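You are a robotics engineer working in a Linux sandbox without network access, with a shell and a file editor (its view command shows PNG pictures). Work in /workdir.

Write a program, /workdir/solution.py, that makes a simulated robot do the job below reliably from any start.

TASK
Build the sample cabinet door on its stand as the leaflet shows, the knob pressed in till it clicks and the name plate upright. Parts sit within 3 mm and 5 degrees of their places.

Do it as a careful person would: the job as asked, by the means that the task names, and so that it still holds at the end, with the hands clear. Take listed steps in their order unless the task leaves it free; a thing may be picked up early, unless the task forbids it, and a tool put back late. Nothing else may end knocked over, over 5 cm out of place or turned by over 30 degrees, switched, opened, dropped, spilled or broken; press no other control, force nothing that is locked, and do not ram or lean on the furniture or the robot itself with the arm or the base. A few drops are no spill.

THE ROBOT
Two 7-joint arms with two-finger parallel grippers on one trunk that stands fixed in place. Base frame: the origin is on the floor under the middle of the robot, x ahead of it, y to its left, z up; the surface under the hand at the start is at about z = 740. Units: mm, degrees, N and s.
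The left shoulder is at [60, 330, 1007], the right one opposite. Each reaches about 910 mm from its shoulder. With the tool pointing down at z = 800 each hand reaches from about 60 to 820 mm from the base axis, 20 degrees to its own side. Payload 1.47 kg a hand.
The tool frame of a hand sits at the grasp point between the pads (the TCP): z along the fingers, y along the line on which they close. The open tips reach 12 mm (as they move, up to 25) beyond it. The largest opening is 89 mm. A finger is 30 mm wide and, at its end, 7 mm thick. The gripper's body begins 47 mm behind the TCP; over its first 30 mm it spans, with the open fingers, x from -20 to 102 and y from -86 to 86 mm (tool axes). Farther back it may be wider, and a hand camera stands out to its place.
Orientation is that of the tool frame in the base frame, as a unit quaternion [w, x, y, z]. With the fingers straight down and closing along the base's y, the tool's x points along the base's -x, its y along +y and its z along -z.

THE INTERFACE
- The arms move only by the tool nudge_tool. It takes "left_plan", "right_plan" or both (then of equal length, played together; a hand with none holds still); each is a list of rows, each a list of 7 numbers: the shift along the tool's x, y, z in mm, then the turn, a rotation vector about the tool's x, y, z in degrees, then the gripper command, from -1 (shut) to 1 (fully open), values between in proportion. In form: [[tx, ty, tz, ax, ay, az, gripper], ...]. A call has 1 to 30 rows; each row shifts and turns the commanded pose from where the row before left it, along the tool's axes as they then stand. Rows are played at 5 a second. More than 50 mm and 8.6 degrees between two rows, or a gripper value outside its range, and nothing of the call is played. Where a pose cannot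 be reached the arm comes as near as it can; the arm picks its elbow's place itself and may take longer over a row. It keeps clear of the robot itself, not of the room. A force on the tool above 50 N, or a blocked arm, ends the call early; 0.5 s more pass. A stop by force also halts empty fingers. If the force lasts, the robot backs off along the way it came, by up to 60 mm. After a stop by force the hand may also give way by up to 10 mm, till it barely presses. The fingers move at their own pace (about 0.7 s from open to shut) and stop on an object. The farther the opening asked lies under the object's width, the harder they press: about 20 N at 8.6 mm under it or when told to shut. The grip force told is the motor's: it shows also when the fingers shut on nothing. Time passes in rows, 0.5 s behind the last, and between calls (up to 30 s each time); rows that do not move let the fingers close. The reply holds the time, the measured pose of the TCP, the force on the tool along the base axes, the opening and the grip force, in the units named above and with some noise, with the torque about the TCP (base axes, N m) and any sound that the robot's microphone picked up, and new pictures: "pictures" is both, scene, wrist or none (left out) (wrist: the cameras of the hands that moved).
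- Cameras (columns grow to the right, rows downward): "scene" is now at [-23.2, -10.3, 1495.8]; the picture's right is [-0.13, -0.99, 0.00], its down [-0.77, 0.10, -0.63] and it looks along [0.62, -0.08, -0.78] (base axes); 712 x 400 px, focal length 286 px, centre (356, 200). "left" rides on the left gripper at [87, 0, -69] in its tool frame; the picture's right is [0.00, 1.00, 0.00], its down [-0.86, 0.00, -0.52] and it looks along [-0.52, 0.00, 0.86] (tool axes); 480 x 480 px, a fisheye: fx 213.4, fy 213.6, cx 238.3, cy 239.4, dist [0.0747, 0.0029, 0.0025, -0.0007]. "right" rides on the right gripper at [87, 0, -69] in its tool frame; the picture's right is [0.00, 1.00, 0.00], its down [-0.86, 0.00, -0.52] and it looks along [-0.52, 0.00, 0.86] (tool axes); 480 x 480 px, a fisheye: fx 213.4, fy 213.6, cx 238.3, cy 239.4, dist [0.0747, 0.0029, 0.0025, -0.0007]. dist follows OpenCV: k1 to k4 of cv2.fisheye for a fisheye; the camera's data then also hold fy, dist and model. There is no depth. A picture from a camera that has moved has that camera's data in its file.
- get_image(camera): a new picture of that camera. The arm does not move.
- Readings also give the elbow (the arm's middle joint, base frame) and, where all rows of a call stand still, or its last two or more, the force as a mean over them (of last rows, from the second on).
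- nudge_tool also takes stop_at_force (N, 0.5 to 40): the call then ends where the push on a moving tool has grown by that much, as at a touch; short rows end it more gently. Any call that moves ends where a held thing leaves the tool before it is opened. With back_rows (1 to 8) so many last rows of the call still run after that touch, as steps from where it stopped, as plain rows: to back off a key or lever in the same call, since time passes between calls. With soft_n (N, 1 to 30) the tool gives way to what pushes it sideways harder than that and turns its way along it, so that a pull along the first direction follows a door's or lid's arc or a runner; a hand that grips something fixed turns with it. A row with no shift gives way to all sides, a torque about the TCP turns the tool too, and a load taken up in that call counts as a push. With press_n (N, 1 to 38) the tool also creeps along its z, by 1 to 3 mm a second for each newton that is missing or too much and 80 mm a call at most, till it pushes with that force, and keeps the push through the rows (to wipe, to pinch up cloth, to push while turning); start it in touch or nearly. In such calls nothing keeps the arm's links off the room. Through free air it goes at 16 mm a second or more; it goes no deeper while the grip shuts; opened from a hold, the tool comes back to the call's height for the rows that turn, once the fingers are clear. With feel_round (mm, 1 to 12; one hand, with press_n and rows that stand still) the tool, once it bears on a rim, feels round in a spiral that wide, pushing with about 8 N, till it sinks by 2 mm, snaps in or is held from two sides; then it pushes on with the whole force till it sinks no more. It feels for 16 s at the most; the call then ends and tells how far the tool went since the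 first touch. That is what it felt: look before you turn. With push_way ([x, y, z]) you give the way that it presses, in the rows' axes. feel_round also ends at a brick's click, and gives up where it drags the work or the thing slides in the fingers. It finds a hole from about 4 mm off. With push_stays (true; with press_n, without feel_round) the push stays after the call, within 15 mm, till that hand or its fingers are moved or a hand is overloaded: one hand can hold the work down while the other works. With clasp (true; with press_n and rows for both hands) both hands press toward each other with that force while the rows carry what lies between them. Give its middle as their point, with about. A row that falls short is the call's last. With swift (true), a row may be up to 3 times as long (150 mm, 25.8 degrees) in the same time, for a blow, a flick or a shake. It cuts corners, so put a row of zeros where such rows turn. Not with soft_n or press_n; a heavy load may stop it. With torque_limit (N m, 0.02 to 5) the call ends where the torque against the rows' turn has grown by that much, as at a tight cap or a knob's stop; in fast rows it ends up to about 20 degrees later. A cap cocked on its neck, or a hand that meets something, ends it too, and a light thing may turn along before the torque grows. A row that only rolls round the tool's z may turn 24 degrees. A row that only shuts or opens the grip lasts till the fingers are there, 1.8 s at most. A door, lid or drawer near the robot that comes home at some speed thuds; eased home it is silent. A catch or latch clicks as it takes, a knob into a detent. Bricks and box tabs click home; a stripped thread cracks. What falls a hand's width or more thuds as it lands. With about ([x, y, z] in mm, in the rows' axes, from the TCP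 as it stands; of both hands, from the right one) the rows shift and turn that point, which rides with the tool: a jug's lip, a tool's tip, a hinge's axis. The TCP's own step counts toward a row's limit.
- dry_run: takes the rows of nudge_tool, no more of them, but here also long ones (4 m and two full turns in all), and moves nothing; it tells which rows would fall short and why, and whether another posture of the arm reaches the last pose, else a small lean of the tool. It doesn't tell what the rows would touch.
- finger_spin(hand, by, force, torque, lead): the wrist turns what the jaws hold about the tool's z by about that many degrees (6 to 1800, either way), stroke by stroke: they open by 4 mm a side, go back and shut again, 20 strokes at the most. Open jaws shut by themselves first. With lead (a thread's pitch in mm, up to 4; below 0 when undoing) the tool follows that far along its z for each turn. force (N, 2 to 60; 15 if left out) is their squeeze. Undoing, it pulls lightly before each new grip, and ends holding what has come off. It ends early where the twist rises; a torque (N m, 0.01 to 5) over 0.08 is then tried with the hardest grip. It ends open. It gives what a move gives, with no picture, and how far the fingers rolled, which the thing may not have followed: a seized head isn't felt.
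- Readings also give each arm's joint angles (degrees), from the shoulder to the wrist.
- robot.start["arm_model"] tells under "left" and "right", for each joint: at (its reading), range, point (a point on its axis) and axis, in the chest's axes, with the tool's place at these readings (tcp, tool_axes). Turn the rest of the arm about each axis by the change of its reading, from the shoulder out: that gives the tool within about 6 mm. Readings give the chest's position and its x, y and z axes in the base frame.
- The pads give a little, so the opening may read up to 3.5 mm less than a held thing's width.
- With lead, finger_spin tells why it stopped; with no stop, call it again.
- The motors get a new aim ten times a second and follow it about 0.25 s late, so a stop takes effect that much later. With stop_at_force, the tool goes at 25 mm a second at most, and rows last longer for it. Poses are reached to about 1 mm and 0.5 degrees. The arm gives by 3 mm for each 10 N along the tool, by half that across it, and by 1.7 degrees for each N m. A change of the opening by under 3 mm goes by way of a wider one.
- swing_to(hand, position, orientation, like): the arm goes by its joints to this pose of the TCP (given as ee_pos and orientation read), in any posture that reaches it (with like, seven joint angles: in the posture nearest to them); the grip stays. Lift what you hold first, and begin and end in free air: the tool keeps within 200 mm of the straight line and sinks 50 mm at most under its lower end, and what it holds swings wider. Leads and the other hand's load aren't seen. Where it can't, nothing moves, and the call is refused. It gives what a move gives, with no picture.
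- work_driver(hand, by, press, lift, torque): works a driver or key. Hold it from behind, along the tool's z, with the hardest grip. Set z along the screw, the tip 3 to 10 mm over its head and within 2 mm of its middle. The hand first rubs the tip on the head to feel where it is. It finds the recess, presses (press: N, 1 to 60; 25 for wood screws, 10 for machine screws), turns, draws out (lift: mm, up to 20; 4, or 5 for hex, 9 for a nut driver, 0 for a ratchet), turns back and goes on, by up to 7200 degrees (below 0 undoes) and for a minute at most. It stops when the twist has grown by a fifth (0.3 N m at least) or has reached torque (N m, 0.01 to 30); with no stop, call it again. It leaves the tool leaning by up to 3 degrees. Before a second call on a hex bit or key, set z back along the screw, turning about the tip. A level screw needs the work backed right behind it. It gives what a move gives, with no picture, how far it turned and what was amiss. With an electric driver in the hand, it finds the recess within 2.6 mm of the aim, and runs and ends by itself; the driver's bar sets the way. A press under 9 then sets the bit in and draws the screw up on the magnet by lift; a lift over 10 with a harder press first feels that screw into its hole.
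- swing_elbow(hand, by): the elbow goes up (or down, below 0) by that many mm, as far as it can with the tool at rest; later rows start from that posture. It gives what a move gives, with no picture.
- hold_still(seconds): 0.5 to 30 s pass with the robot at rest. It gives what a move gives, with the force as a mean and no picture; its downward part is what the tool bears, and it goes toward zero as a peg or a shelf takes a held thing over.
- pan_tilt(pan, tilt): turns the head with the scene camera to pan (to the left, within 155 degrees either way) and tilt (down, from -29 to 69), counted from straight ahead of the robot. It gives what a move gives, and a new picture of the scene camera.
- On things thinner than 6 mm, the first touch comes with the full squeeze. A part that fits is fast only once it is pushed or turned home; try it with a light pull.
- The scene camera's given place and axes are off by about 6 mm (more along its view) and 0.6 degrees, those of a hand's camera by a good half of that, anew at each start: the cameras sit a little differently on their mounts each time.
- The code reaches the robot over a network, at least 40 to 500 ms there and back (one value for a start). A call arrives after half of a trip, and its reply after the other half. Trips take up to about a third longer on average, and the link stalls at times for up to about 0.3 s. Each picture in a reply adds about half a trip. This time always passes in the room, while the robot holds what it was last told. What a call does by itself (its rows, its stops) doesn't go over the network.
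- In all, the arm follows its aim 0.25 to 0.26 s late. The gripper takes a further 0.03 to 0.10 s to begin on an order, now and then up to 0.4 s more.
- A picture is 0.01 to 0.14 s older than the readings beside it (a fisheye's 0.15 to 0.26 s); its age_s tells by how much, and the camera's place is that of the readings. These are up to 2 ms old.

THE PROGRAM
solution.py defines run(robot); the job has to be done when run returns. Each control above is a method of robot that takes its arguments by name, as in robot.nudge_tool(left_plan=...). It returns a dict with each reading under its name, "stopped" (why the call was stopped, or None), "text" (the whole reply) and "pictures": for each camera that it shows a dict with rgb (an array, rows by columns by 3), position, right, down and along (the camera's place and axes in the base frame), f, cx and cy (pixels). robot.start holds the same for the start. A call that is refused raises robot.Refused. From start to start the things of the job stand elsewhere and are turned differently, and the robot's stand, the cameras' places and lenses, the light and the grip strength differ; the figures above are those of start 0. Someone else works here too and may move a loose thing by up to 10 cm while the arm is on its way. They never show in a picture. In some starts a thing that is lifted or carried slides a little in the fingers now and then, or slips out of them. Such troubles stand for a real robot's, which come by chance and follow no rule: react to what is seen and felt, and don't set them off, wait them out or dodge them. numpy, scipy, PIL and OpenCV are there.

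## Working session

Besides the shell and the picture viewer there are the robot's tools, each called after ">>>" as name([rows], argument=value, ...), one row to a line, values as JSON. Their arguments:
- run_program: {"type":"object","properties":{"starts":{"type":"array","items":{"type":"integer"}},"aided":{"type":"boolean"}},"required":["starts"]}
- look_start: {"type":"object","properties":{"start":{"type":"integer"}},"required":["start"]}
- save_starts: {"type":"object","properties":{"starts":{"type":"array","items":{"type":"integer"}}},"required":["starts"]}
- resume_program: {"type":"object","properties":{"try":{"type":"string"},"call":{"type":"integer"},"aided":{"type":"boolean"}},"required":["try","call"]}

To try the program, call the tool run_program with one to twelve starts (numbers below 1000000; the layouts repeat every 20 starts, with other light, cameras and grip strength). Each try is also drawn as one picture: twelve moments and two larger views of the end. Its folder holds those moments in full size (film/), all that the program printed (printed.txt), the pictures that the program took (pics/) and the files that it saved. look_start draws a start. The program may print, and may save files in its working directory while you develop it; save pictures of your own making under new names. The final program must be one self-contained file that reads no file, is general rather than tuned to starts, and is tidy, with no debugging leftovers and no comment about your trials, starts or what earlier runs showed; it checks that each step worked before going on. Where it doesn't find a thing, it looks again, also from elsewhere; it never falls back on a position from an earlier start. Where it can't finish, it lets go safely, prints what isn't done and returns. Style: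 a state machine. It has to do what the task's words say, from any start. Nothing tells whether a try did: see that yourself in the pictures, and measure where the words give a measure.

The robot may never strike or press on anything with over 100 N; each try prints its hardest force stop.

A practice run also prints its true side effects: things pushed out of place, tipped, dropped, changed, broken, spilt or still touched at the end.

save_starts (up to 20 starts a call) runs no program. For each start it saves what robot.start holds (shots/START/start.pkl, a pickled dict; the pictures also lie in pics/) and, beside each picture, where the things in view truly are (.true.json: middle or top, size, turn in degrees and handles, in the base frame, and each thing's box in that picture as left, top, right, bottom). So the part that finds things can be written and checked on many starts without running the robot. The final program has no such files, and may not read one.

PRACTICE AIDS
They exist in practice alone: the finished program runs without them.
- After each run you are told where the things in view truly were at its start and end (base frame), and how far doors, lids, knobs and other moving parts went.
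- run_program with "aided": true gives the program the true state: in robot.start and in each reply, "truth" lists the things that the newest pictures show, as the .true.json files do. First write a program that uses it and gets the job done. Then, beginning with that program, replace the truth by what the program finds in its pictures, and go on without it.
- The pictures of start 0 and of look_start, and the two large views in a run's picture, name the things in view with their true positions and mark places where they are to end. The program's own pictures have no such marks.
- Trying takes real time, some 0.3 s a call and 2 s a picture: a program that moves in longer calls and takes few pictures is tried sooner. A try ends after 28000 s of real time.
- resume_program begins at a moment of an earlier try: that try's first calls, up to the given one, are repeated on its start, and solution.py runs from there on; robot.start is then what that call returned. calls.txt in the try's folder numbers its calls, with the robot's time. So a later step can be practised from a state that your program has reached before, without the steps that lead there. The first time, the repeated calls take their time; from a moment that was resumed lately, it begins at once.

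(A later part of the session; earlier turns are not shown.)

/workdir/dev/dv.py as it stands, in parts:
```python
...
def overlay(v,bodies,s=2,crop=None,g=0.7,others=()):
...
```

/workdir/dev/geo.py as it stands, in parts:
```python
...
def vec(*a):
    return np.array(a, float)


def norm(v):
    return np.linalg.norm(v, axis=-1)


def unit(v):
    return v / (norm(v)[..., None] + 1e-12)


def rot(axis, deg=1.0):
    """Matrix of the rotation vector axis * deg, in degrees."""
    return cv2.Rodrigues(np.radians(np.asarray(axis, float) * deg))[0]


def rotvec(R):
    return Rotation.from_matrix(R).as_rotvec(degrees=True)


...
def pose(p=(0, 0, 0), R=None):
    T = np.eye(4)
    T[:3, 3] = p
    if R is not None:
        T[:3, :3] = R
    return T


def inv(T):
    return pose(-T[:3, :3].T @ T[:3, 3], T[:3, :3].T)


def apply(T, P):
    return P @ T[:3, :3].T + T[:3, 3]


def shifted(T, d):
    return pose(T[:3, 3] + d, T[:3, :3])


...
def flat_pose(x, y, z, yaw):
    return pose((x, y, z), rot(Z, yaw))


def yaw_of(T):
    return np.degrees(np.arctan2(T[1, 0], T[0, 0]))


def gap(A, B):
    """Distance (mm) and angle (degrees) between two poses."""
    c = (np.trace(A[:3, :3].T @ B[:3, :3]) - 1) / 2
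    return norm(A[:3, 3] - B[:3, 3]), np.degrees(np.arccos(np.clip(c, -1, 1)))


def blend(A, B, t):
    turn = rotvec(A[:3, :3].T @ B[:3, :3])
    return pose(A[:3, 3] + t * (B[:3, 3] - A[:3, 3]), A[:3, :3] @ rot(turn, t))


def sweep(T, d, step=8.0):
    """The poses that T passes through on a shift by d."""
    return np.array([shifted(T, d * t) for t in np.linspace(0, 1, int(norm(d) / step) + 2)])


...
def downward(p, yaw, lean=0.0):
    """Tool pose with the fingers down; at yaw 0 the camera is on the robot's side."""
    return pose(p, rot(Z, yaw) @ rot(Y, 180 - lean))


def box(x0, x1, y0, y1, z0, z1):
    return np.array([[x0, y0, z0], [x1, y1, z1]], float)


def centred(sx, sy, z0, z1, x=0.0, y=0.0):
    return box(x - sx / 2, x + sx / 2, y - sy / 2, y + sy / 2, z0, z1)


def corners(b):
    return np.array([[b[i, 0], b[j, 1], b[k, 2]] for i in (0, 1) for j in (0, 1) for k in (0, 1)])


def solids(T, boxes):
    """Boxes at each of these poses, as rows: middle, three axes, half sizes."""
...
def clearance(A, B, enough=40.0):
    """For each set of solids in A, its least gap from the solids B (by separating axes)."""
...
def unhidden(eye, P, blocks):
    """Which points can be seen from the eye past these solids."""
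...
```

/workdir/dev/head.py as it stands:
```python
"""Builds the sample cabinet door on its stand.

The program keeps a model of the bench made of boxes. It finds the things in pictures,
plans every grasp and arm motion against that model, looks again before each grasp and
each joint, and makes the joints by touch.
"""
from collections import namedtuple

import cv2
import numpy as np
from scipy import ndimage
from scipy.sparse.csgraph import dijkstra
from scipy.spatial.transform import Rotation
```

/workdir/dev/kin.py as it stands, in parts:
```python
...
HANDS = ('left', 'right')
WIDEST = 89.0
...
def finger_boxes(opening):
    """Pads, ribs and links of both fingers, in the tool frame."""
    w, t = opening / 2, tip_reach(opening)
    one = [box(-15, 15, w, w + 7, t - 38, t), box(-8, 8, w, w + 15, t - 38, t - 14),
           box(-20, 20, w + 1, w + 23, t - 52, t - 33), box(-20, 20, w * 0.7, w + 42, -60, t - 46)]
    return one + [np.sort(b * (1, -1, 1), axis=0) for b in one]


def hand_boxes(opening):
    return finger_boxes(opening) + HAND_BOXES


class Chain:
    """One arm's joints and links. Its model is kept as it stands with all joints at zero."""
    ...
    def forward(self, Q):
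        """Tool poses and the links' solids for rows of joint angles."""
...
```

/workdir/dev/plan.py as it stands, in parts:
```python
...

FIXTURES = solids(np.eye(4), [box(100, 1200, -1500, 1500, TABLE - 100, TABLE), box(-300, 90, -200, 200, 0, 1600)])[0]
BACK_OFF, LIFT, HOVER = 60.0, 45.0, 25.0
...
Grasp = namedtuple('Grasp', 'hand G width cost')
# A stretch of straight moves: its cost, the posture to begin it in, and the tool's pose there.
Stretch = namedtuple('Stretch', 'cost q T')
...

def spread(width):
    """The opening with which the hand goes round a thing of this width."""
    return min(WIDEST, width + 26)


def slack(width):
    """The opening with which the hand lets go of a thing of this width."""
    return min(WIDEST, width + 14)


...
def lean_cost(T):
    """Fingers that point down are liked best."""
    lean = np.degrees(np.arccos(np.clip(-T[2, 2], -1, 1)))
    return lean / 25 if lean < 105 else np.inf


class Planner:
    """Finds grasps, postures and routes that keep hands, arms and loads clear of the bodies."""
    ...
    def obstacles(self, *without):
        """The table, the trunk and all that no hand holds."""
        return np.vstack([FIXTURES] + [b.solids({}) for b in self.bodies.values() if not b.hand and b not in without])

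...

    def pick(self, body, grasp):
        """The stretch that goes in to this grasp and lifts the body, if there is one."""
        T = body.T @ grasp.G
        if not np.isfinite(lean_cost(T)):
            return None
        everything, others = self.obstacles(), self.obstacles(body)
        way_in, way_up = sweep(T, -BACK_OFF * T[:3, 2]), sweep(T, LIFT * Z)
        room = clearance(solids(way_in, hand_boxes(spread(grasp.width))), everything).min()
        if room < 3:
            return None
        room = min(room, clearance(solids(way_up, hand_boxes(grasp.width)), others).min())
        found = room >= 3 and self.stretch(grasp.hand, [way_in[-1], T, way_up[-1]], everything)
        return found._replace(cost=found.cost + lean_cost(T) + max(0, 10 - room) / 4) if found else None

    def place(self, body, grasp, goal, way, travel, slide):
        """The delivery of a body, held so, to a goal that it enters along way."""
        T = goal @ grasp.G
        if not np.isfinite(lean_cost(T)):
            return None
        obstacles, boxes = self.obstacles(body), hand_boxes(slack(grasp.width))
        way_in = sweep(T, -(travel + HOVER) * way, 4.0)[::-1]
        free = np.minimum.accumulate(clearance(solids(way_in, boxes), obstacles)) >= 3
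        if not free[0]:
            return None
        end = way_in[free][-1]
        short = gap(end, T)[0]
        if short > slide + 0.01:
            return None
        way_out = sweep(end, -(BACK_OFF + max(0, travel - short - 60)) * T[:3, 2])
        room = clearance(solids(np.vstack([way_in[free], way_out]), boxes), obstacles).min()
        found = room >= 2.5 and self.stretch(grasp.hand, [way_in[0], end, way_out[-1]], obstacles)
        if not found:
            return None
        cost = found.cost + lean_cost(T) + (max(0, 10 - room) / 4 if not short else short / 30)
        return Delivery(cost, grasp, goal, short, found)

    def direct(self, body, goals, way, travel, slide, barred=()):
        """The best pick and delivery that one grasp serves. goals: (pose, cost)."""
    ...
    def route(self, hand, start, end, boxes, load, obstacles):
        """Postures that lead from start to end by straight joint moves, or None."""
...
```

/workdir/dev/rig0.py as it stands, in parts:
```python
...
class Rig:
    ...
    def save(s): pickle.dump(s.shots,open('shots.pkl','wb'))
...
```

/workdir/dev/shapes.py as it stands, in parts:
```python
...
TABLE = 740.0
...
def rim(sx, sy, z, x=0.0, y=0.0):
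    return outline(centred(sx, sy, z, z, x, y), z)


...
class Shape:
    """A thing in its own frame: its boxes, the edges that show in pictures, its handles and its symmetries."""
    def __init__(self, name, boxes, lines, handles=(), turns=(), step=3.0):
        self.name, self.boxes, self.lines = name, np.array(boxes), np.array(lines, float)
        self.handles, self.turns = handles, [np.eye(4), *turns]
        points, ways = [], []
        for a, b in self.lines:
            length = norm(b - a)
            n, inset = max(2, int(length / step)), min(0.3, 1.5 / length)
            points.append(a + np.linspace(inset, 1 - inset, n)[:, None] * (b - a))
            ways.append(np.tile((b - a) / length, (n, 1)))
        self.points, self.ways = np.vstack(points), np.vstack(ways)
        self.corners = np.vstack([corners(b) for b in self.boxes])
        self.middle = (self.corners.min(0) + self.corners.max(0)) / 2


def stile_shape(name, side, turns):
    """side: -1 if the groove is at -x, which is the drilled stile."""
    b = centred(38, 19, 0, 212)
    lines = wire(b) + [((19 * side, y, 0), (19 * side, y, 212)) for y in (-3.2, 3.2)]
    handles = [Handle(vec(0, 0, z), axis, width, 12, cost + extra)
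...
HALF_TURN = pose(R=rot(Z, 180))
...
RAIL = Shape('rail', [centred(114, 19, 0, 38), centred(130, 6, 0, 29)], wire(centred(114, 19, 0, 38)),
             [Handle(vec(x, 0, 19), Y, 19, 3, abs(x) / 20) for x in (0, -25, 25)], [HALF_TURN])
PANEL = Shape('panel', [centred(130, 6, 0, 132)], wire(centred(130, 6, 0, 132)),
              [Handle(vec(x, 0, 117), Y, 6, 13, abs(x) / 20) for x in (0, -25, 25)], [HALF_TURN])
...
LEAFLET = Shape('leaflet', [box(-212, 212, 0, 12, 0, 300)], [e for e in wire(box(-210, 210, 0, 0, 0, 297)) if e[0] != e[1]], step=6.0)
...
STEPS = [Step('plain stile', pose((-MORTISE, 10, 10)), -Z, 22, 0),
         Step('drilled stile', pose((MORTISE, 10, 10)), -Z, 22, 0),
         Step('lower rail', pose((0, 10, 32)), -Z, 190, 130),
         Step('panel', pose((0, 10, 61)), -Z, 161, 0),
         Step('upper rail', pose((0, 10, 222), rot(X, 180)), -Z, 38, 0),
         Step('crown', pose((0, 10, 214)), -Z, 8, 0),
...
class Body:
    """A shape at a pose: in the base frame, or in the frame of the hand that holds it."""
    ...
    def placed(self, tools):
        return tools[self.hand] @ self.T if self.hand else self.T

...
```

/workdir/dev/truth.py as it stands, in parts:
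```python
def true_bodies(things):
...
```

View /workdir/v.png

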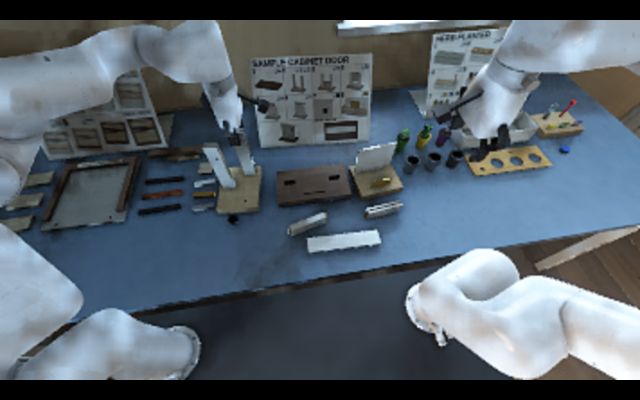

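```bash
cd /workdir/dev; python3 - <<'E'
import re
s=open('plan.py').read()
s=s.replace("""FIXTURES = solids(np.eye(4), [box(100, 1200, -1500, 1500, TABLE - 100, TABLE), box(-300, 90, -200, 200, 0, 1600)])[0]""",
"""# The table, the camera's mast and the feet of the two arms.
FIXTURES = solids(np.eye(4), [box(-300, 1200, -1500, 1500, TABLE - 100, TABLE), box(-300, 0, -80, 80, TABLE, 1600),
                              centred(130, 130, TABLE, 1000, 60, 330), centred(130, 130, TABLE, 1000, 60, -330)])[0]""")
s=s.replace("""# A stretch of straight moves""","""# A pick: its cost, the opening with which the hand comes in, and its stretch.
Pick = namedtuple('Pick', 'cost opening stretch')
# A stretch of straight moves""")
a=s.index("def spread(width)"); b=s.index("def slack")
s=s[:a]+s[b:]
a=s.index("    def pick(self"); b=s.index("    def place(self")
s=s[:a]+'''    def pick(self, body, grasp):
        """The way in to this grasp and up with the body, if there is one."""
        T = body.T @ grasp.G
        if not np.isfinite(lean_cost(T)):
            return None
        everything = self.obstacles()
        way_in, way_up = sweep(T, -BACK_OFF * T[:3, 2]), sweep(T, LIFT * Z)
        shut = clearance(solids(way_up, hand_boxes(grasp.width)), self.obstacles(body)).min()
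        for spare, extra in ((26, 0), (16, 0), (9, 1)):
            opening = min(WIDEST, grasp.width + spare)
            room = min(shut, clearance(solids(way_in, hand_boxes(opening)), everything).min())
            if room >= 3:
                found = self.stretch(grasp.hand, [way_in[-1], T, way_up[-1]], everything)
                return found and Pick(found.cost + lean_cost(T) + max(0, 10 - room) / 4 + extra, opening, found)
        return None

'''+s[b:]
s=s.replace('"""The table, the trunk and all that no hand holds."""','"""The fixtures and all that no hand holds."""')
open('plan.py','w').write(s)
s=open('shapes.py').read()
s=s.replace("abs(x) / 20) for x in (0, -25, 25)], [HALF_TURN])\nPANEL","abs(x) / 15) for x in (0, -20, 20, -38, 38)], [HALF_TURN])\nPANEL")
s=s.replace('''        self.middle = (self.corners.min(0) + self.corners.max(0)) / 2
''','''        self.middle = (self.corners.min(0) + self.corners.max(0)) / 2

    def joined(self, other, seat):
        """This shape with another one set squarely into it."""
        boxes = [*self.boxes, *np.sort(apply(seat, other.boxes), axis=1)]
        return Shape(self.name, boxes, [*self.lines, *apply(seat, other.lines)])
''')
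open('shapes.py','w').write(s)
E
cat > vision.py <<'E'
# ---------------------------------------------------------------- pictures and edge fitting

def grown(blocks, by):
    return blocks + vec(0, 0, 0, 0, by)[:, None]


class View:
    """One picture, its lens, where camera and hands were, and the robot's solids that stood in its way."""

    def __init__(self, name, data, mount, tools, blocks):
        self.name, self.mount, self.tools, self.blocks = name, mount, tools, blocks
        self.image = data['rgb'].astype(np.float32)
        self.given = pose(data['position'], np.column_stack([data['right'], data['down'], data['along']]))
        self.focal = vec(data['f'], data.get('fy', data['f']))
        self.centre = vec(data['cx'], data['cy'])
        self.dist = data.get('dist')

    @property
    def T(self):
        return self.given @ pose(self.mount[:3], rot(self.mount[3:]))

    def pixel(self, C):
        """Pixels of points given in the camera's frame."""
        if self.dist is None:
            return self.centre + self.focal * C[..., :2] / np.maximum(C[..., 2:], 1.0)
        r = np.hypot(C[..., 0], C[..., 1]) + 1e-9
        a = np.arctan2(r, C[..., 2])
        k, s = self.dist, a * a
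        scale = a * (1 + s * (k[0] + s * (k[1] + s * (k[2] + s * k[3])))) / r
        return self.centre + self.focal * C[..., :2] * scale[..., None]

    def project(self, P):
        return self.pixel(apply(inv(self.T), P))

    def inside(self, uv):
        """Which pixels show the room; a hand camera has a round picture with the palm at its foot."""
        h, w = self.image.shape[:2]
        ok = (uv > 3).all(-1) & (uv[..., 0] < w - 4) & (uv[..., 1] < h - 4)
        if self.dist is not None:
            ok &= (norm(uv - self.centre) < 258) & (uv[..., 1] < 362)
        return ok

    def sample(self, uv, image=None):
        image = self.image if image is None else image
        grid = uv.reshape(-1, uv.shape[-2], 2).astype(np.float32)
        out = cv2.remap(image, grid, None, cv2.INTER_LINEAR, borderMode=cv2.BORDER_REPLICATE)
        return out.reshape(uv.shape[:-1] + image.shape[2:])

    def visible(self, P, bodies=()):
        """Which points are in the picture and hidden neither by these bodies nor by the robot."""
        blocks = [grown(self.blocks, 1.5)] + [grown(b.solids(self.tools), -0.15) for b in bodies]
        ok = self.inside(self.project(P))
        ok[ok] = unhidden(self.T[:3, 3], P[ok], np.vstack(blocks))
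        return ok


class Track:
    """The edges found in one view near those of one body."""

    KEPT = 3

    def __init__(self, view, body, others, reach):
        self.view, self.body = view, body
        shape, T = body.shape, body.placed(view.tools)
        P = apply(T, shape.points)
        uv = view.project(P)
        way = view.project(P + shape.ways @ T[:3, :3].T) - uv
        size = norm(way)
        ok = view.visible(P, [body] + [b for b in others if b is not body]) & (size > 0.12)
        self.points, uv, way = shape.points[ok], uv[ok], unit(way[ok])
        self.weight = np.minimum(size[ok], 1.0)
        self.normal = np.column_stack([-way[:, 1], way[:, 0]])
        if not ok.any():
            return
        steps = np.arange(-reach - 1.5, reach + 1.51, 0.5)
        line = uv[:, None] + steps[:, None] * self.normal[:, None]
        profile = np.mean([view.sample(line + s * way[:, None]) for s in (-1.5, -0.5, 0.5, 1.5)], axis=0)
        slope = norm(profile[:, 3:] - profile[:, :-3])
        level = norm(profile[:, 3:] + profile[:, :-3]) / 2
        steps = (steps[3:] + steps[:-3]) / 2
        a, b, c = slope[:, :-2], slope[:, 1:-1], slope[:, 2:]
        contrast = np.where((b > a) & (b >= c), b / (level[:, 1:-1] + 40), 0)
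        place = steps[1:-1] + 0.25 * (a - c) / np.minimum(a - 2 * b + c, -1e-6)
        best = np.argsort(-contrast, axis=1)[:, :self.KEPT]
        contrast = np.take_along_axis(contrast, best, 1)
        self.strength = np.clip((contrast - 0.025) / 0.1, 0, 1) * np.sqrt(contrast / (contrast[:, :1] + 1e-6))
        self.found = np.take_along_axis(place, best, 1) + (uv * self.normal).sum(1)[:, None]

    def linearise(self, scale):
        """Misses (px), weights, and their slopes by the body's and the camera's six motions."""
        view = self.view
        M = inv(view.T) @ self.body.placed(view.tools)
        C = apply(M, self.points)
        at = (view.pixel(C) * self.normal).sum(1)
        slope = np.column_stack([((view.pixel(C + 0.1 * e) * self.normal).sum(1) - at) * 10 for e in (X, Y, Z)])
        misses = self.found - at[:, None]
        weights = self.strength / (1 + (misses / scale) ** 2) ** 2
        pick = weights.argmax(1)[:, None]
        own = slope @ M[:3, :3]
        by_body = np.hstack([own, np.radians(np.cross(self.points, own))])
        by_camera = -np.hstack([slope, np.radians(np.cross(C, slope))])
        miss, weight = np.take_along_axis(misses, pick, 1)[:, 0], np.take_along_axis(weights, pick, 1)[:, 0]
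        return miss, weight * self.weight, by_body, by_camera


def fit(jobs, others=(), reaches=(6, 3, 2), mounts=()):
    """Moves bodies (and camera mounts) till their edges lie on those in the pictures.

    jobs: (body, views, motions); the columns of motions are the likely moves of the body in its
    own frame. Sets how much of each body's edges is in sight (seen) and what share was found (support).
    """
    mount_moves = np.diag([3.0, 3.0, 4.0, 0.4, 0.4, 0.4])
    edges = np.cumsum([0] + [m.shape[1] for _, _, m in jobs] + [6] * len(mounts))
    spans = [slice(a, b) for a, b in zip(edges, edges[1:])]
    total = np.concatenate([np.zeros(edges[len(jobs)])] + [mount / np.diag(mount_moves) for mount in mounts])
    others = list(others) + [b for b, _, _ in jobs if b not in others]
    for reach in reaches:
        tracks = [(k, Track(v, b, others, reach)) for k, (b, views, _) in enumerate(jobs) for v in views]
        tracks = [(k, t) for k, t in tracks if len(t.points)]
        for scale in (reach * 0.7, reach * 0.5, reach * 0.4, reach * 0.4):
            H, g = np.eye(len(total)), -total
            for k, track in tracks:
                miss, weight, by_body, by_camera = track.linearise(scale)
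                J = np.zeros((len(miss), len(total)))
                J[:, spans[k]] = by_body @ jobs[k][2]
                for mount, span in zip(mounts, spans[len(jobs):]):
                    if mount is track.view.mount:
                        J[:, span] = by_camera @ mount_moves
                weight = weight / scale ** 2
                H, g = H + J.T @ (J * weight[:, None]), g + J.T @ (weight * miss)
            step = np.linalg.solve(H, g)
            total = total + step
            for (body, _, motions), span in zip(jobs, spans):
                move = motions @ step[span]
                body.T = body.T @ pose(move[:3], rot(move[3:]))
            for mount, span in zip(mounts, spans[len(jobs):]):
                mount += mount_moves @ step[span]
    for k, (body, _, _) in enumerate(jobs):
        mine = [t for n, t in tracks if n == k]
        body.seen = sum(t.weight.sum() for t in mine)
        body.support = sum(t.linearise(1.5)[1].sum() for t in mine) / max(body.seen, 1e-6)


def moves(T, shift, turn, centre=None):
    """Likely motions of a body at T: mm along and degrees about the axes of the frame that T is given in."""
    R, arm = T[:3, :3].T, np.zeros(3) if centre is None else T[:3, 3] - centre
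    columns = [np.r_[R @ e, 0, 0, 0] * s for e, s in zip((X, Y, Z), shift) if s]
    columns += [np.r_[R @ np.radians(np.cross(e, arm)), R @ e] * a for e, a in zip((X, Y, Z), turn) if a]
    return np.column_stack(columns)


def table_moves(T, shift=10.0, turn=5.0):
    """Likely motions of a body that rests on something level."""
    return moves(T, (shift, shift, 0), (0, 0, turn))


E
cat > rig.py <<'E'
# ---------------------------------------------------------------- the robot

class Trouble(Exception):
    """A step did not go as planned."""


class Rig:
    """The robot's controls, its latest readings, and how its cameras sit on their mounts."""

    def __init__(self, robot):
        self.robot, self.now = robot, robot.start
        chest = pose(self.now['chest position'], np.array(self.now['chest axes']).T)
        self.chains = {h: Chain(self.now['arm_model'][h], chest) for h in HANDS}
        self.orders = {h: 1.0 for h in HANDS}
        self.mounts = {name: np.zeros(6) for name in (*HANDS, 'scene')}

    def call(self, control, **arguments):
        try:
            self.now = getattr(self.robot, control)(**arguments)
        except self.robot.Refused as refusal:
            raise Trouble(f'{control} was refused: {refusal}')
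        return self.now

    def tool(self, hand):
        w, x, y, z = self.now[f'{hand}_orientation']
        return pose(self.now[f'{hand}_ee_pos'], Rotation.from_quat([x, y, z, w]).as_matrix())

    def joints(self, hand):
        return vec(*self.now[f'{hand}_joint angles'])

    def opening(self, hand):
        return float(np.clip(self.now[f'{hand}_opening'], 0, WIDEST))

    def arm(self, hand):
        """The solids of one arm and its hand as they stand."""
        links = self.chains[hand].forward(self.joints(hand))[1][0]
        return np.vstack([solids(self.tool(hand), hand_boxes(self.opening(hand)))[0], links])

    def play(self, hand, steps, **options):
        rows = [[*map(float, step), self.orders[hand]] for step in steps]
        return self.call('nudge_tool', **{f'{hand}_plan': rows}, **options)

    def line(self, hand, T, step=20.0, **options):
        """Moves the tool straight to T. False if a force stopped it."""
        start = self.tool(hand)
        distance, angle = gap(start, T)
        n = int(max(distance / step, angle / 6)) + 1
        way = [blend(start, T, t) for t in np.linspace(0, 1, n + 1)]
        steps = [np.r_[D[:3, 3], rotvec(D[:3, :3])] for D in (inv(a) @ b for a, b in zip(way, way[1:]))]
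        return not any(self.play(hand, steps[k:k + 30], **options)['stopped'] for k in range(0, n, 30))

    def shift(self, hand, d, step=20.0, **options):
        return self.line(hand, shifted(self.tool(hand), d), step, **options)

    def settle(self, hand, T, within=0.5, tries=4):
        """Corrects the tool's pose in free air till it reads as T."""
        for _ in range(tries):
            distance, angle = gap(self.tool(hand), T)
            if distance < within and angle < 0.3:
                break
            self.line(hand, T)

    def swing(self, hand, T, q):
        x, y, z, w = Rotation.from_matrix(T[:3, :3]).as_quat()
        if self.call('swing_to', hand=hand, position=T[:3, 3].tolist(), orientation=[w, x, y, z], like=q.tolist())['stopped']:
            raise Trouble(f'the {hand} arm was stopped on its way')

    def grip(self, hand, opening):
        self.orders[hand] = float(np.clip(2 * opening / WIDEST - 1, -1, 1))
        self.play(hand, [np.zeros(6)])

    def press(self, hand, way, force, rows=5, **options):
        """Creeps along way till the tool pushes with this force."""
        way = self.tool(hand)[:3, :3].T @ way
        return self.play(hand, np.zeros((rows, 6)), press_n=force, push_way=way.tolist(), **options)

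    def force(self, hand):
        return vec(*self.call('hold_still', seconds=1.0)[f'{hand}_mean force'])

    def look(self, camera):
        self.call('hold_still', seconds=0.5)
        return self.view(camera, self.robot.get_image(camera=camera)['pictures'][camera])

    def view(self, camera, data):
        blocks = [solids(self.tool(h), finger_boxes(self.opening(h)))[0] if h == camera else self.arm(h) for h in HANDS]
        return View(camera, data, self.mounts[camera], {h: self.tool(h) for h in HANDS}, np.vstack(blocks))


E
cat > job.py <<'E'
# ---------------------------------------------------------------- the job

SIDE = {'left': 1, 'right': -1}
OTHER = {'left': 'right', 'right': 'left'}
UNKNOWN = Shape('unknown', [box(150, 1100, -900, 900, TABLE, TABLE + 250)], rim(1, 1, 0))


def log(*a):
    print(*[np.round(x, 2) if isinstance(x, (np.ndarray, float)) else x for x in a])


class Builder:
    """The state machine. Each state is a method that returns the next state."""

    def __init__(self, robot):
        self.rig = Rig(robot)
        self.bodies = {}
        self.planner = Planner(self.rig.chains, self.bodies)
        self.todo = list(STEPS)
        self.barred = []

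    def run(self):
        state = self.survey
        while state:
            state = state()

    @property
    def step(self):
        return self.todo[0]

    @property
    def part(self):
        return self.bodies[self.step.part]

    @property
    def stand(self):
        return self.bodies['stand']

    @property
    def way(self):
        return self.stand.T[:3, :3] @ self.step.way

    # ---- moving about

    def travel(self, hand, stretch):
        """Takes a hand along a free route to the start of a stretch."""
        rig, chain = self.rig, self.rig.chains[hand]
        load = next((b for b in self.bodies.values() if b.hand == hand), None)
        obstacles = np.vstack([self.planner.obstacles(), grown(rig.arm(OTHER[hand]), 10)])
        path = self.planner.route(hand, rig.joints(hand), stretch.q, hand_boxes(rig.opening(hand)), load, obstacles)
        if path is None:
            raise Trouble(f'no free route for the {hand} hand')
        stops = [q for a, b in zip(path, path[1:]) for q in np.linspace(a, b, int(np.abs(a - b)[:6].max() / 45) + 2)[1:]]
        for k, (q, T) in enumerate(zip(stops, [*chain.forward(stops)[0][:-1], stretch.T])):
            rig.swing(hand, T, q)
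            if np.abs(rig.joints(hand) - q).max() > 8: log('  posture off', rig.joints(hand) - q)
            if load and rig.opening(hand) < 2:
                raise Trouble('dropped')

    def go(self, hand, T):
        """Takes a hand to T if that is free and in reach."""
        obstacles = self.planner.obstacles()
        free = clearance(solids(T, hand_boxes(self.rig.opening(hand))), obstacles)[0] > 25
        stretch = free and self.planner.stretch(hand, [T], obstacles)
        if stretch:
            self.travel(hand, stretch)
        return bool(stretch)

    def park(self, hand):
        T = downward((230, 430 * SIDE[hand], 1100), 60 * SIDE[hand])
        if gap(self.rig.tool(hand), T)[0] > 20:
            self.go(hand, T)

    # ---- states

    def survey(self):
        rig = self.rig
        self.bodies['unknown'] = Body(UNKNOWN, np.eye(4))
        for hand in HANDS:
            self.park(hand)
        rig.call('pan_tilt', pan=-6, tilt=54)
        views = [rig.view('scene', rig.now['pictures']['scene'])]
        for hand, side in SIDE.items():
            for x, y, yaw, lean in ((400, 220, 0, 0), (500, 20, 90, -10), (480, 200, 190, -10)):
                if self.go(hand, downward((x, side * y - 70, 1050), side * yaw, lean)):
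                    views.append(rig.look(hand))
            self.park(hand)
        del self.bodies['unknown']
        self.bodies.update(self.detect(views))
        for hand, side in SIDE.items():
            for yaw in (10, 100, 190):
                for x, y, z in ((430, 30, 890), (400, -20, 890), (370, -60, 900), (330, 0, 920), (400, 30, 1020)):
                    if self.go(hand, downward((x, side * y - 70, z), side * yaw)):
                        views.append(rig.look(hand))
                        break
            self.park(hand)
        marks = [self.bodies[n] for n in ('stand', 'stile holder', 'panel holder', 'crown', 'lower rail', 'upper rail', 'plain stile', 'drilled stile', 'panel')]
        fit([(b, views, table_moves(b.T)) for b in marks], self.bodies.values(), (8, 5, 3, 2), list(rig.mounts.values()))
        log('mounts', *rig.mounts.values(), vec(*[b.support for b in marks]))
        return self.plan

    def plan(self):
        if not self.todo:
            return self.finish
        step, part = self.step, self.part
        goals = [(self.stand.T @ step.seat @ turn, 0) for turn in part.shape.turns]
        cost, self.pick, self.delivery = self.planner.direct(part, goals, self.way, step.travel, step.slide, self.barred)
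        if not self.pick:
            raise Trouble('no grasp')
        self.grasp = self.delivery.grasp
        self.hand = self.grasp.hand
        self.seat = inv(self.stand.T) @ self.delivery.goal
        log('==', step.part, self.hand, self.grasp.width, cost, 'lean', lean_cost(part.T @ self.grasp.G) * 25, lean_cost(self.delivery.goal @ self.grasp.G) * 25, 't', self.rig.now['time'])
        return self.reach

    def reach(self):
        rig, hand, part = self.rig, self.hand, self.part
        self.park(OTHER[hand])
        self.travel(hand, self.pick.stretch)
        rig.grip(hand, self.pick.opening)
        before = part.T
        fit([(part, [rig.look(hand)], table_moves(part.T))], self.bodies.values())
        log('  seen', part.T[:3, 3] - before[:3, 3], gap(before, part.T)[1], part.support, part.seen)
        return self.take

    def take(self):
        rig, hand, part = self.rig, self.hand, self.part
        T = part.T @ self.grasp.G
        rig.line(hand, shifted(T, -30 * T[:3, 2]))
        if not rig.line(hand, T, 5, stop_at_force=6):
            raise Trouble('blocked')
        rig.settle(hand, T, 0.8, 2)
        held = inv(rig.tool(hand)) @ part.T
        rig.grip(hand, 0)
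        if abs(rig.opening(hand) - self.grasp.width) > 3.5:
            raise Trouble('missed')
        part.T, part.hand = shifted(inv(self.grasp.G), (held - inv(self.grasp.G))[:3, 3] * (1, 0, 1)), hand
        rig.shift(hand, LIFT * Z, 6)
        self.sight()
        return self.carry

    def sight(self, stand=0.0):
        """Looks how the part lies in the hand, and where the stand is."""
        part, view = self.part, self.rig.look(self.hand)
        jobs = [(part, [view], moves(part.T, (2, 0.5, 2), (0.7, 2, 0.7), np.zeros(3)))]
        if stand:
            jobs.append((self.stand, [view], table_moves(self.stand.T, stand, stand / 3)))
        a, b = part.T, self.stand.T
        fit(jobs, self.bodies.values(), (5, 3, 2))
        D = part.T @ inv(a)
        log('  held', D[:3, 3], rotvec(D[:3, :3]), part.support, *(('stand', (inv(b) @ self.stand.T)[:2, 3], yaw_of(inv(b) @ self.stand.T), self.stand.support, self.stand.seen) if stand else ()))

    def carry(self):
        self.travel(self.hand, self.delivery.stretch)
        return self.align

    def home(self, short=0.0):
        """The tool's pose when the part is so far short of its seat."""
        return shifted(self.stand.T @ self.seat @ inv(self.part.T), -short * self.way)

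    def rel(self, tag):
        D = inv(self.stand.T) @ self.rig.tool(self.hand) @ self.part.T @ inv(self.seat)
        log('  ', tag, apply(D, self.seat[:3, 3]) - self.seat[:3, 3], rotvec(D[:3, :3]), self.rig.now[self.hand + '_contact_force'], self.rig.now['time'])

    def short(self):
        return (self.home()[:3, 3] - self.rig.tool(self.hand)[:3, 3]) @ self.way

    def align(self):
        rig, hand, travel = self.rig, self.hand, self.step.travel
        self.sight(5.0)
        rig.line(hand, self.home(travel + 7))
        self.sight(1.5)
        rig.settle(hand, self.home(travel + 3))
        self.rel('aligned')
        return self.insert

    def insert(self):
        rig, hand, travel, end = self.rig, self.hand, self.step.travel, self.delivery.short
        rig.line(hand, self.home(max(travel - 14, 0)), 1.5, stop_at_force=4)
        self.rel('entered')
        if self.short() > travel - 4:
            rig.press(hand, self.way, 8, feel_round=3)
            self.rel('felt')
        while self.short() > end + 1:
            before = self.short()
            rig.line(hand, self.home(max(end, before - 40)), 4, stop_at_force=6)
            self.rel('on')
            if self.short() > before - 2:
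                break
        if not end:
            rig.press(hand, self.way, 12)
            self.rel('pressed')
            rig.shift(hand, -2.5 * self.way)
        return self.release

    def release(self):
        rig, hand, part = self.rig, self.hand, self.part
        depth = self.step.travel - self.short()
        rig.grip(hand, slack(self.grasp.width))
        rig.shift(hand, -(BACK_OFF + max(0, depth - 60)) * rig.tool(hand)[:3, 2])
        part.T, part.hand = self.stand.T @ self.seat, None
        view = rig.look(hand)
        fit([(part, [view], moves(part.T, (2, 2, 2), (1, 1, 1)))], self.bodies.values(), (4, 3, 2))
        D = inv(self.stand.T) @ part.T @ inv(self.seat)
        log('   sits', apply(D, self.seat[:3, 3]) - self.seat[:3, 3], rotvec(D[:3, :3]), part.support, part.seen)
        self.stand.shape = self.stand.shape.joined(part.shape, self.seat)
        del self.bodies[self.todo.pop(0).part]
        return self.plan

    def finish(self):
        for hand in HANDS:
            self.park(hand)


def run(robot):
    Builder(robot).run()
E
cat > aid.py <<'E'


import pickle
np.set_printoptions(precision=2, suppress=True, linewidth=200)
SHOTS = []; TRUTH = {}
_call = Rig.call; _view = Rig.view
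def call(self, control, **kw):
    r = _call(self, control, **kw)
    ex = {k: v for k, v in r.items() if not k.startswith(('left_', 'right_', 'chest', 'head', 'stopped in')) and k not in ('text', 'time', 'truth', 'pictures') and v and 'allow' not in k}
    if 'as much as was asked' in str(ex.get('stopped')): del ex['stopped']
    if ex: print('   !', control, {k[-30:]: (v[-70:] if isinstance(v, str) else v) for k, v in ex.items()})
    return r
def look(self, camera):
    self.call('hold_still', seconds=0.5)
    g = self.robot.get_image(camera=camera); self.truth = g.get('truth')
    return self.view(camera, g['pictures'][camera])
def view(self, camera, data):
    v = _view(self, camera, data); tr = getattr(self, 'truth', None) or self.now.get('truth') or []; self.truth = None
    if isinstance(tr, dict): tr = tr['things']
    for t in tr: TRUTH[t['name'], t.get('tilt', 0) > 90 and 'rail' in t['name']] = t
    import traceback
    SHOTS.append(dict(tag='/'.join(f.name for f in traceback.extract_stack()[-5:-1] if f.name not in ('look', 'run')), name=camera, data=data, tools=v.tools, blocks=v.blocks, truth=tr, time=self.now['time'],
                      mount=v.mount.copy(), bodies={k: (b.shape.name, b.shape.boxes, b.shape.lines, b.T.copy(), b.hand) for k, b in BUILDER[0].bodies.items()}))
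    return v
Rig.call, Rig.look, Rig.view = call, look, view
BUILDER = []
def detect(self, views):
    B = true_bodies(TRUTH.values()); S = B['stand'].T
    if 'leaflet' not in B: print('no leaflet truth')
    B.setdefault('leaflet', Body(LEAFLET, flat_pose(max(760, S[0, 3] + 200), S[1, 3] - 50, 740, -90) @ pose((0, -80, 0), rot(X, -27))))
    return B
if not hasattr(Builder, 'detect'): Builder.detect = detect
def run(robot):
    b = Builder(robot); BUILDER.append(b)
    try: experiment(b) if 'experiment' in globals() else b.run()
    except Trouble as e: print('TROUBLE', e)
    finally: pickle.dump(SHOTS, open('shots.pkl', 'wb'))
E
cat > mk.sh <<'E'
cd /workdir/dev; cat head.py geo.py shapes.py kin.py plan.py vision.py $(ls find.py 2>/dev/null) rig.py job.py > ../solution.py
[ "$1" = final ] || cat truth.py aid.py $@ >> ../solution.py
python3 -m py_compile ../solution.py
E
cat >> dv.py <<'E'
def load(run):
    S=pickle.load(open(glob.glob('/workdir/runs/%03d_*/shots.pkl'%run)[0],'rb'))
    mounts={k:np.zeros(6) for k in ('left','right','scene')}; V=[]
    for d in S:
        v=View(d['name'],d['data'],mounts[d['name']],d['tools'],d['blocks']); v.tag=d['tag']; v.truth=d['truth']; v.time=d['time']; v.raw=d
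        v.bodies=lambda d=d:{k:Body(Shape(n,bx,ln,step=1.5 if n=='knob' else 3),T.copy(),h) for k,(n,bx,ln,T,h) in d['bodies'].items()}
        V.append(v)
    return V,mounts
def settled(V,mounts):
    for v in V: mounts[v.name][:]=v.raw['mount']
E
cat > x1.py <<'E'
def experiment(b):
    b.todo=[s for s in b.todo if s.part!='knob']
    b.run()
E
sed -i 's/pk.T\]/pk.stretch.T]/' t2.py
sh mk.sh x1.py; export OMP_NUM_THREADS=1; (python3 t2.py 1 5 7 9 10 > a.txt &  python3 t2.py 12 13 16 18 19 > b.txt; wait); cat a.txt b.txt
```

```text
1 plain l19 3.1 l0/0 r3(1,1s) | drill l19 0.7 l0/0 r2(0,0s) | lower r19 7.0 l15/15 s91 r3(7,0s) | panel r6 3.4 l15/15 r3(1,0s) | upper l19 3.4 l0/0 r3(2,1s) | crown l45 4.9 l0/0 r3(2,0s) | knob r26 7.1 l60/30 r4(6,3s) | name  r70 6.7 l15/15 rX(2,3s)
5 plain r19 4.9 l0/0 r2(3,0s) | drill l19 3.2 l0/0 r3(1,0s) | lower r19 5.3 l0/0 s107 r3(7,0s) | panel r6 0.9 l0/0 r4(0,2s) | upper r19 0.9 l0/0 r4(1,0s) | crown r45 2.2 l0/0 r3(1,0s) | knob l26 11.1 l45/90 r3(5,1s) | name  r70 6.2 l15/15 r3(1,1s)
7 plain r19 7.9 l15/15 r2(5,0s) | drill l19 3.3 l0/0 r3(1,0s) | lower l19 7.5 l15/15 s91 r3(10,0s) | panel r6 1.2 l0/0 r4(0,0s) | upper r19 1.5 l0/0 r4(1,0s) | crown r45 2.4 l0/0 r3(1,0s) | knob l26 12.1 l60/90 r3(3,1s) | name  r70 7.1 l15/15 r3(1,2s)
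9 plain r19 4.5 l15/15 r2(2,0s) | drill r19 5.3 l0/0 r2(3,0s) | lower r19 4.5 l0/0 s107 r3(4,0s) | panel r6 1.1 l0/0 r3(0,1s) | upper r19 1.1 l0/0 r4(1,1s) | crown r45 2.2 l0/0 r4(1,1s) | knob NONE(2s) | name  r70 4.4 l15/15 r4(1,3s)
10 plain l19 3.1 l15/15 r2(1,0s) | drill r19 4.3 l0/0 r3(2,0s) | lower r19 4.5 l0/0 s107 r3(3,0s) | panel r6 0.9 l0/0 r3(0,0s) | upper r19 2.3 l0/0 r4(2,0s) | crown r45 2.1 l0/0 r3(1,0s) | knob r26 8.9 l15/90 r3(8,0s) | name  r70 4.0 l15/15 r5(1,1s)
12 plain r19 5.1 l0/0 r2(3,0s) | drill l19 3.2 l0/0 r3(1,0s) | lower r19 4.9 l0/0 s107 r4(7,1s) | panel r6 0.9 l0/0 r3(0,2s) | upper r19 0.8 l0/0 r4(0,0s) | crown r45 1.9 l0/0 r3(1,1s) | knob NONE(1s) | name  r70 5.1 l15/15 r3(1,0s)
13 plain l19 2.9 l15/15 r2(1,0s) | drill r19 4.1 l0/0 r3(2,0s) | lower r19 5.4 l0/0 s107 r3(8,0s) | panel r6 0.8 l0/0 r3(0,0s) | upper r19 1.0 l0/0 r4(1,0s) | crown r45 3.3 l0/0 r3(1,0s) | knob r26 8.9 l30/60 r3(3,4s) | name  r70 5.1 l15/15 r4(1,2s)
16 plain r19 5.3 l30/30 r2(3,0s) | drill r19 4.9 l0/0 r2(3,0s) | lower r19 4.7 l0/0 s107 r3(4,0s) | panel r6 1.1 l0/0 r3(0,1s) | upper r19 1.7 l0/0 r3(1,0s) | crown r45 1.8 l0/0 r4(0,1s) | knob NONE(2s) | name  r70 3.6 l15/15 r4(1,1s)
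18 plain r19 1.9 l0/0 r2(1,0s) | drill r19 2.9 l15/15 r3(1,0s) | lower r19 10.8 l15/15 s99 r3(6,1s) | panel r6 0.8 l0/0 r3(0,0s) | upper r19 2.4 l0/0 r4(2,1s) | crown r45 2.9 l0/0 r3(1,0s) | knob r26 13.5 l30/90 r5(3,5s) | name  r70 4.3 l15/15 r4(0,1s)
19 plain r19 3.5 l0/0 r3(2,0s) | drill l19 2.2 l0/0 r2(0,0s) | lower r19 4.6 l0/0 s107 r3(3,0s) | panel r6 1.0 l0/0 r4(0,1s) | upper r19 1.0 l0/0 r4(1,1s) | crown r45 2.5 l0/0 r3(1,0s) | knob l26 7.6 l2/15 r3(2,0s) | name  r70 5.6 l15/15 r4(1,1s)
```

>>> run_program(starts=[2], aided=true)

```text
start 2: the program ran to its end; ended at 426 s after 307 calls; force stops 0; side effects: none; picture: runs/011_start2/film.png
truly, at the start (base frame, mm): sample stand middle [498.0, -82.0, 756.0], turned -91.0 degrees; plain stile middle [578.0, 124.0, 854.0], turned -96.0 degrees; drilled stile middle [532.0, 195.0, 854.0], turned -96.0 degrees; door rail middle [362.0, -290.0, 759.0], turned -84.0 degrees; door rail middle [351.0, -45.0, 759.0], turned -75.0 degrees; door panel middle [524.0, -297.0, 814.0], turned -84.0 degrees; crown moulding middle [276.0, -142.0, 751.0], turned -92.0 degrees; name plate middle [450.0, -305.0, 773.0], turned -84.0 degrees; square knob middle [397.0, 183.0, 758.0], turned 136.0 degrees; stile holder middle [523.0, 163.0, 755.0], turned -96.0 degrees; slate strip middle [476.0, 287.0, 746.0], turned -87.0 degrees; amber strip middle [526.0, 287.0, 746.0], turned -94.0 degrees; pearl strip middle [576.0, 287.0, 746.0], turned -88.0 degrees; square stone tile middle [641.0, 287.0, 746.0], turned -96.0 degrees; black strip middle [491.0, 427.0, 746.0], turned -88.0 degrees; copper strip middle [551.0, 427.0, 746.0], turned -89.0 degrees
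truly, at the end (base frame, mm): sample stand middle [498.0, -82.0, 756.0], turned -91.0 degrees; plain stile middle [509.0, -5.0, 856.0], turned -91.0 degrees; drilled stile middle [506.0, -158.0, 856.0], turned -91.0 degrees; door rail middle [508.0, -82.0, 791.0], turned -91.0 degrees; door rail middle [508.0, -82.0, 943.0], turned -91.0 degrees; door panel middle [508.0, -82.0, 867.0], turned -91.0 degrees; crown moulding middle [509.0, -16.0, 967.0], turned -91.0 degrees; name plate middle [456.0, -81.0, 775.0], turned -91.0 degrees; square knob middle [397.0, 183.0, 758.0], turned 136.0 degrees; wick cup middle [516.0, -436.0, 769.0], turned -90.0 degrees; black strip middle [491.0, 427.0, 746.0], turned -88.0 degrees; wick cup middle [516.0, -518.0, 769.0], turned -90.0 degrees
27.07] [0.26 0.02 0.37] [-0.5, -0.5, -0.8] 269.0
   on [-1.51 -0.77  2.96] [ 0.01 -0.23 -0.12] [0.4, -1.2, 0.3] 271.3
   on [-0.82 -0.89  3.36] [-0.15  0.1  -0.12] [1.2, -1.0, 0.6] 272.5
   pressed [-1.03 -0.56  2.86] [-0.31 -0.23 -0.12] [-0.9, -2.6, 11.4] 274.1
   sits [-0.   -0.1   0.72] [ 0.07 -0.04  0.16] 0.74 61.85
== upper rail right 19 1.14 lean 0.0 0.0 t 279.9
  seen [ 1.23 -0.1   0.  ] 0.02 0.87 98.07
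  held [-0.48  0.44  0.07] [-0.33  0.39  0.08] 0.91
  held [ 0.65 -0.3  -0.76] [ 0.11 -0.31 -0.12] 0.74 stand [-0.22 -0.14] 0.01 0.74 207.28
  held [0.04 0.2  0.09] [ 0.09 -0.19  0.11] 0.78 stand [0.26 0.27] -0.09 0.75 215.44
   aligned [ 0.6   0.07 40.  ] [ 0.05 -0.03  0.06] [0.7, -0.5, 0.2] 307.5
   entered [-1.38 -0.58 23.  ] [ 0.05 -0.03  0.06] [0.1, -0.5, -0.7] 310.3
   on [-0.39 -0.05  1.1 ] [ 0.05 -0.03  0.06] [-0.1, -0.6, 0.1] 312.2
   on [-0.8   0.02  0.29] [-0.44 -0.04  0.06] [0.6, 0.3, 0.0] 313.0
   pressed [-0.81  0.63  0.4 ] [-0.11 -0.03  0.06] [0.0, -0.2, 12.0] 314.7
   sits [-0.53  0.24  1.52] [-0.06  0.68  0.29] 0.86 88.0
== crown right 45 2.36 lean 0.0 0.0 t 319.4
  seen [3.39 0.45 0.  ] 0.45 0.61 157.58
  held [0.83 0.75 0.46] [-0.36  0.02 -0.13] 0.77
  held [-0.17 -0.02 -0.26] [ 0.02 -0.23 -0.08] 0.71 stand [0. 0.] -0.0 0.0 0
  held [-0.12  0.19 -0.08] [-0.11  0.01  0.01] 0.72 stand [0. 0.] -0.0 0.0 0
   aligned [-0.25  0.53 10.78] [-0.12 -0.14 -0.31] [0.2, 0.3, -0.1] 350.8
   entered [-0.91 -0.4   7.48] [ 0.04  0.03 -0.14] [1.1, -0.3, 2.6] 352.7
   ! nudge_tool {'ool went since the first touch': [1.2, 1.6, -3.2]}
   felt [-1.94  1.21  3.98] [ 0.13 -0.54 -0.63] [-0.3, -1.0, 7.4] 369.9
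   on [-1.56  0.96  3.88] [0.37 0.04 0.67] [-1.0, 3.1, 11.3] 370.9
   pressed [-1.26  1.07  3.78] [0.37 0.04 0.75] [-0.5, 1.9, 11.9] 372.6
   sits [-1.57 -0.69  0.85] [-0.02 -0.18 -0.01] 0.46 158.5
== name plate right 70 4.08 lean 15.0 15.0 t 377.3
  seen [1.12 0.33 0.  ] 0.1 0.88 68.74
  held [-0.67  0.09  0.86] [-0.31  0.02 -0.27] 0.95
  held [ 0.39  0.08 -0.25] [ 0.33 -0.31 -0.06] 0.81 stand [0.19 0.87] 0.38 0.65 267.28
  held [ 0.48  0.35 -0.43] [ 0.01 -0.49  0.14] 0.85 stand [0.01 0.3 ] -0.12 0.77 227.43
   aligned [-0.11  0.79 25.1 ] [ 0.25  0.33 -0.1 ] [0.1, -0.3, -0.7] 408.3
   entered [0.19 0.2  8.5 ] [ 0.14  0.11 -0.24] [1.7, 0.7, 0.9] 411.3
   on [ 0.1   0.49 -0.01] [ 0.03 -0.16  0.07] [-0.9, 0.9, 3.8] 412.6
   pressed [-0.11  0.59 -0.11] [ 0.03 -0.26 -0.06] [-3.4, -1.9, 11.3] 414.2
   sits [ 0.4  -0.09 -0.75] [-0.13 -0.16  0.12] 0.9 67.15
```

```bash
cd /workdir; head -52 runs/011_start2/printed.txt | cut -c1-190; python3 - <<'E'
import sys; sys.path.insert(0,'/workdir/dev')
from dv import *
V,m=load(11); settled(V,m)
print([(i,v.tag.split('/')[-2:]) for i,v in enumerate(V) if i>36])
ims=[]
for i in (38,39,41,42):
    B=V[i].bodies(); ims.append(overlay(V[i],[B['crown'],B['stand']],1))
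save('/workdir/v.png',grid(ims,2))
E
```

```text
mounts [-2.48 -4.84  1.48  0.02  0.08 -0.01] [-1.27 -3.48  5.81 -0.07  0.59 -0.09] [ 3.65 -1.02  2.42 -0.44 -0.21 -0.7 ] [0.79 0.81 0.91 0.76 0.78 0.72 0.74 0.77 0.76]
== plain stile left 19 2.5 lean 0.0 0.0 t 90.8
  seen [ 0.42 -0.36  0.  ] 0.52 0.87 130.1
  held [-0.05  0.19  0.15] [0.02 0.01 0.02] 0.89
  held [ 0.16  0.06 -0.39] [ 0.16  0.02 -0.07] 0.9 stand [0.09 0.2 ] 0.06 0.9 247.53
  held [ 0.26  0.08 -0.36] [-0.06 -0.16 -0.13] 0.9 stand [ 0.23 -0.09] -0.02 0.89 265.68
   aligned [ 0.18 -0.05 24.41] [ 0.05 -0.28 -0.21] [0.9, -0.5, -0.8] 123.9
   entered [-0.22 -0.3   8.  ] [-0.12  0.2   0.11] [0.4, -1.2, -0.4] 126.8
   on [-1.52 -0.23  0.7 ] [-0.12  0.2   0.11] [0.4, -1.0, -0.5] 128.0
   pressed [-0.99  0.55  0.5 ] [0.04 0.37 0.11] [-1.9, 0.0, 11.0] 129.7
   sits [ 1.18  0.47 -0.01] [ 0.06 -0.32  0.09] 0.86 134.38
== drilled stile left 19 5.62 lean 15.0 15.0 t 134.8
  seen [ 0.66 -0.57  0.  ] 0.48 0.84 52.61
  held [-0.19  0.26 -0.05] [-0.25 -0.02  0.08] 0.98
  held [ 0.28 -0.06 -0.28] [ 0.21  0.15 -0.05] 0.99 stand [ 1.16 -0.81] -0.01 0.86 112.16
  held [ 0.36  0.06 -0.19] [-0.15 -0.17 -0.06] 0.98 stand [0.1  0.07] -0.02 0.9 104.28
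   aligned [ 0.06  1.01 24.22] [ 0.02 -0.15  0.13] [0.4, 0.8, -0.7] 166.5
   entered [-1.18 -0.34  9.4 ] [0.27 0.1  0.08] [0.2, -0.8, -0.3] 169.4
   on [-0.68 -0.95  0.69] [-0.15  0.33  0.11] [0.3, 0.7, 1.2] 170.6
   pressed [-0.33 -0.15  0.59] [0.02 0.34 0.05] [-0.6, 2.9, 11.1] 172.2
   sits [ 0.74 -0.47 -0.41] [-0.03 -0.39 -0.15] 0.92 56.67
== lower rail right 19 4.88 lean 0.0 0.0 t 177.1
  seen [-0.34 -0.19  0.  ] 0.12 0.86 98.18
  held [-0.25  0.59 -0.58] [-0.43 -0.99  0.19] 0.68
  held [ 0.28  0.21 -0.64] [ 1.15 -0.13 -0.45] 0.73 stand [-1.29  0.66] -0.23 0.81 206.3
  held [ 0.23  0.19 -0.33] [ 0.49 -0.98 -0.02] 0.71 stand [0.12 0.31] -0.0 0.8 212.83
   aligned [  0.93  -0.39 193.96] [-0.19 -0.06 -0.07] [0.2, -0.2, -0.3] 219.0
   entered [ -0.12   0.82 177.07] [0.3  0.43 0.01] [0.2, 0.6, -1.2] 222.1
   on [ -1.47  -0.23 135.66] [ 0.14 -0.06  0.01] [-0.6, 1.1, -0.1] 225.0
   on [  0.69   0.81 107.36] [-0.02  0.1   0.09] [0.1, -0.4, -0.7] 227.2
   sits [-1.41 -0.13  0.77] [ 0.02 -0.13 -0.  ] 0.89 44.69
== panel right 6 1.03 lean 0.0 0.0 t 231.0
  seen [-0.13 -0.06  0.  ] 0.07 0.88 99.97
  held [ 0.7   0.89 -0.77] [ 0.42  0.04 -0.09] 0.67
  held [ 0.84 -0.26 -1.62] [ 0.09  0.06 -0.03] 0.81 stand [-0.48 -0.4 ] 0.08 0.77 197.54
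  held [ 0.14  0.34 -0.95] [-0.04 -0.33 -0.03] 0.74 stand [0.32 0.12] -0.1 0.76 209.17
   aligned [ -0.41  -0.2  164.96] [-0.07  0.18 -0.28] [-0.8, 0.3, -1.5] 257.4
   entered [ -1.53   0.47 146.46] [-0.07  0.18  0.37] [0.1, -0.7, -1.0] 260.4
   on [  1.06  -0.69 106.16] [-0.07 -0.31 -0.2 ] [-0.3, 0.8, 0.0] 263.3
   on [ 0.85  0.75 66.56] [ 0.17  0.1  -0.12] [0.4, -0.7, -0.1] 266.1
   on [ 0.74  0.23 27.07] [0.26 0.02 0.37] [-0.5, -0.5, -0.8] 269.0
   on [-1.51 -0.77  2.96] [ 0.01 -0.23 -0.12] [0.4, -1.2, 0.3] 271.3
   on [-0.82 -0.89  3.36] [-0.15  0.1  -0.12] [1.2, -1.0, 0.6] 272.5
   pressed [-1.03 -0.56  2.86] [-0.31 -0.23 -0.12] [-0.9, -2.6, 11.4] 274.1
   sits [-0.   -0.1   0.72] [ 0.07 -0.04  0.16] 0.74 61.85
== upper rail right 19 1.14 lean 0.0 0.0 t 279.9
  seen [ 1.23 -0.1   0.  ] 0.02 0.87 98.07
  held [-0.48  0.44  0.07] [-0.33  0.39  0.08] 0.91
  held [ 0.65 -0.3  -0.76] [ 0.11 -0.31 -0.12] 0.74 stand [-0.22 -0.14] 0.01 0.74 207.28
  held [0.04 0.2  0.09] [ 0.09 -0.19  0.11] 0.78 stand [0.26 0.27] -0.09 0.75 215.44
   aligned [ 0.6   0.07 40.  ] [ 0.05 -0.03  0.06] [0.7, -0.5, 0.2] 307.5
   entered [-1.38 -0.58 23.  ] [ 0.05 -0.03  0.06] [0.1, -0.5, -0.7] 310.3
[(37, ['experiment', 'release']), (38, ['experiment', 'reach']), (39, ['take', 'sight']), (40, ['align', 'sight']), (41, ['align', 'sight']), (42, ['experiment', 'release']), (43, ['experiment', 'reach']), (44, ['take', 'sight']), (45, ['align', 'sight']), (46, ['align', 'sight']), (47, ['experiment', 'release'])]
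```

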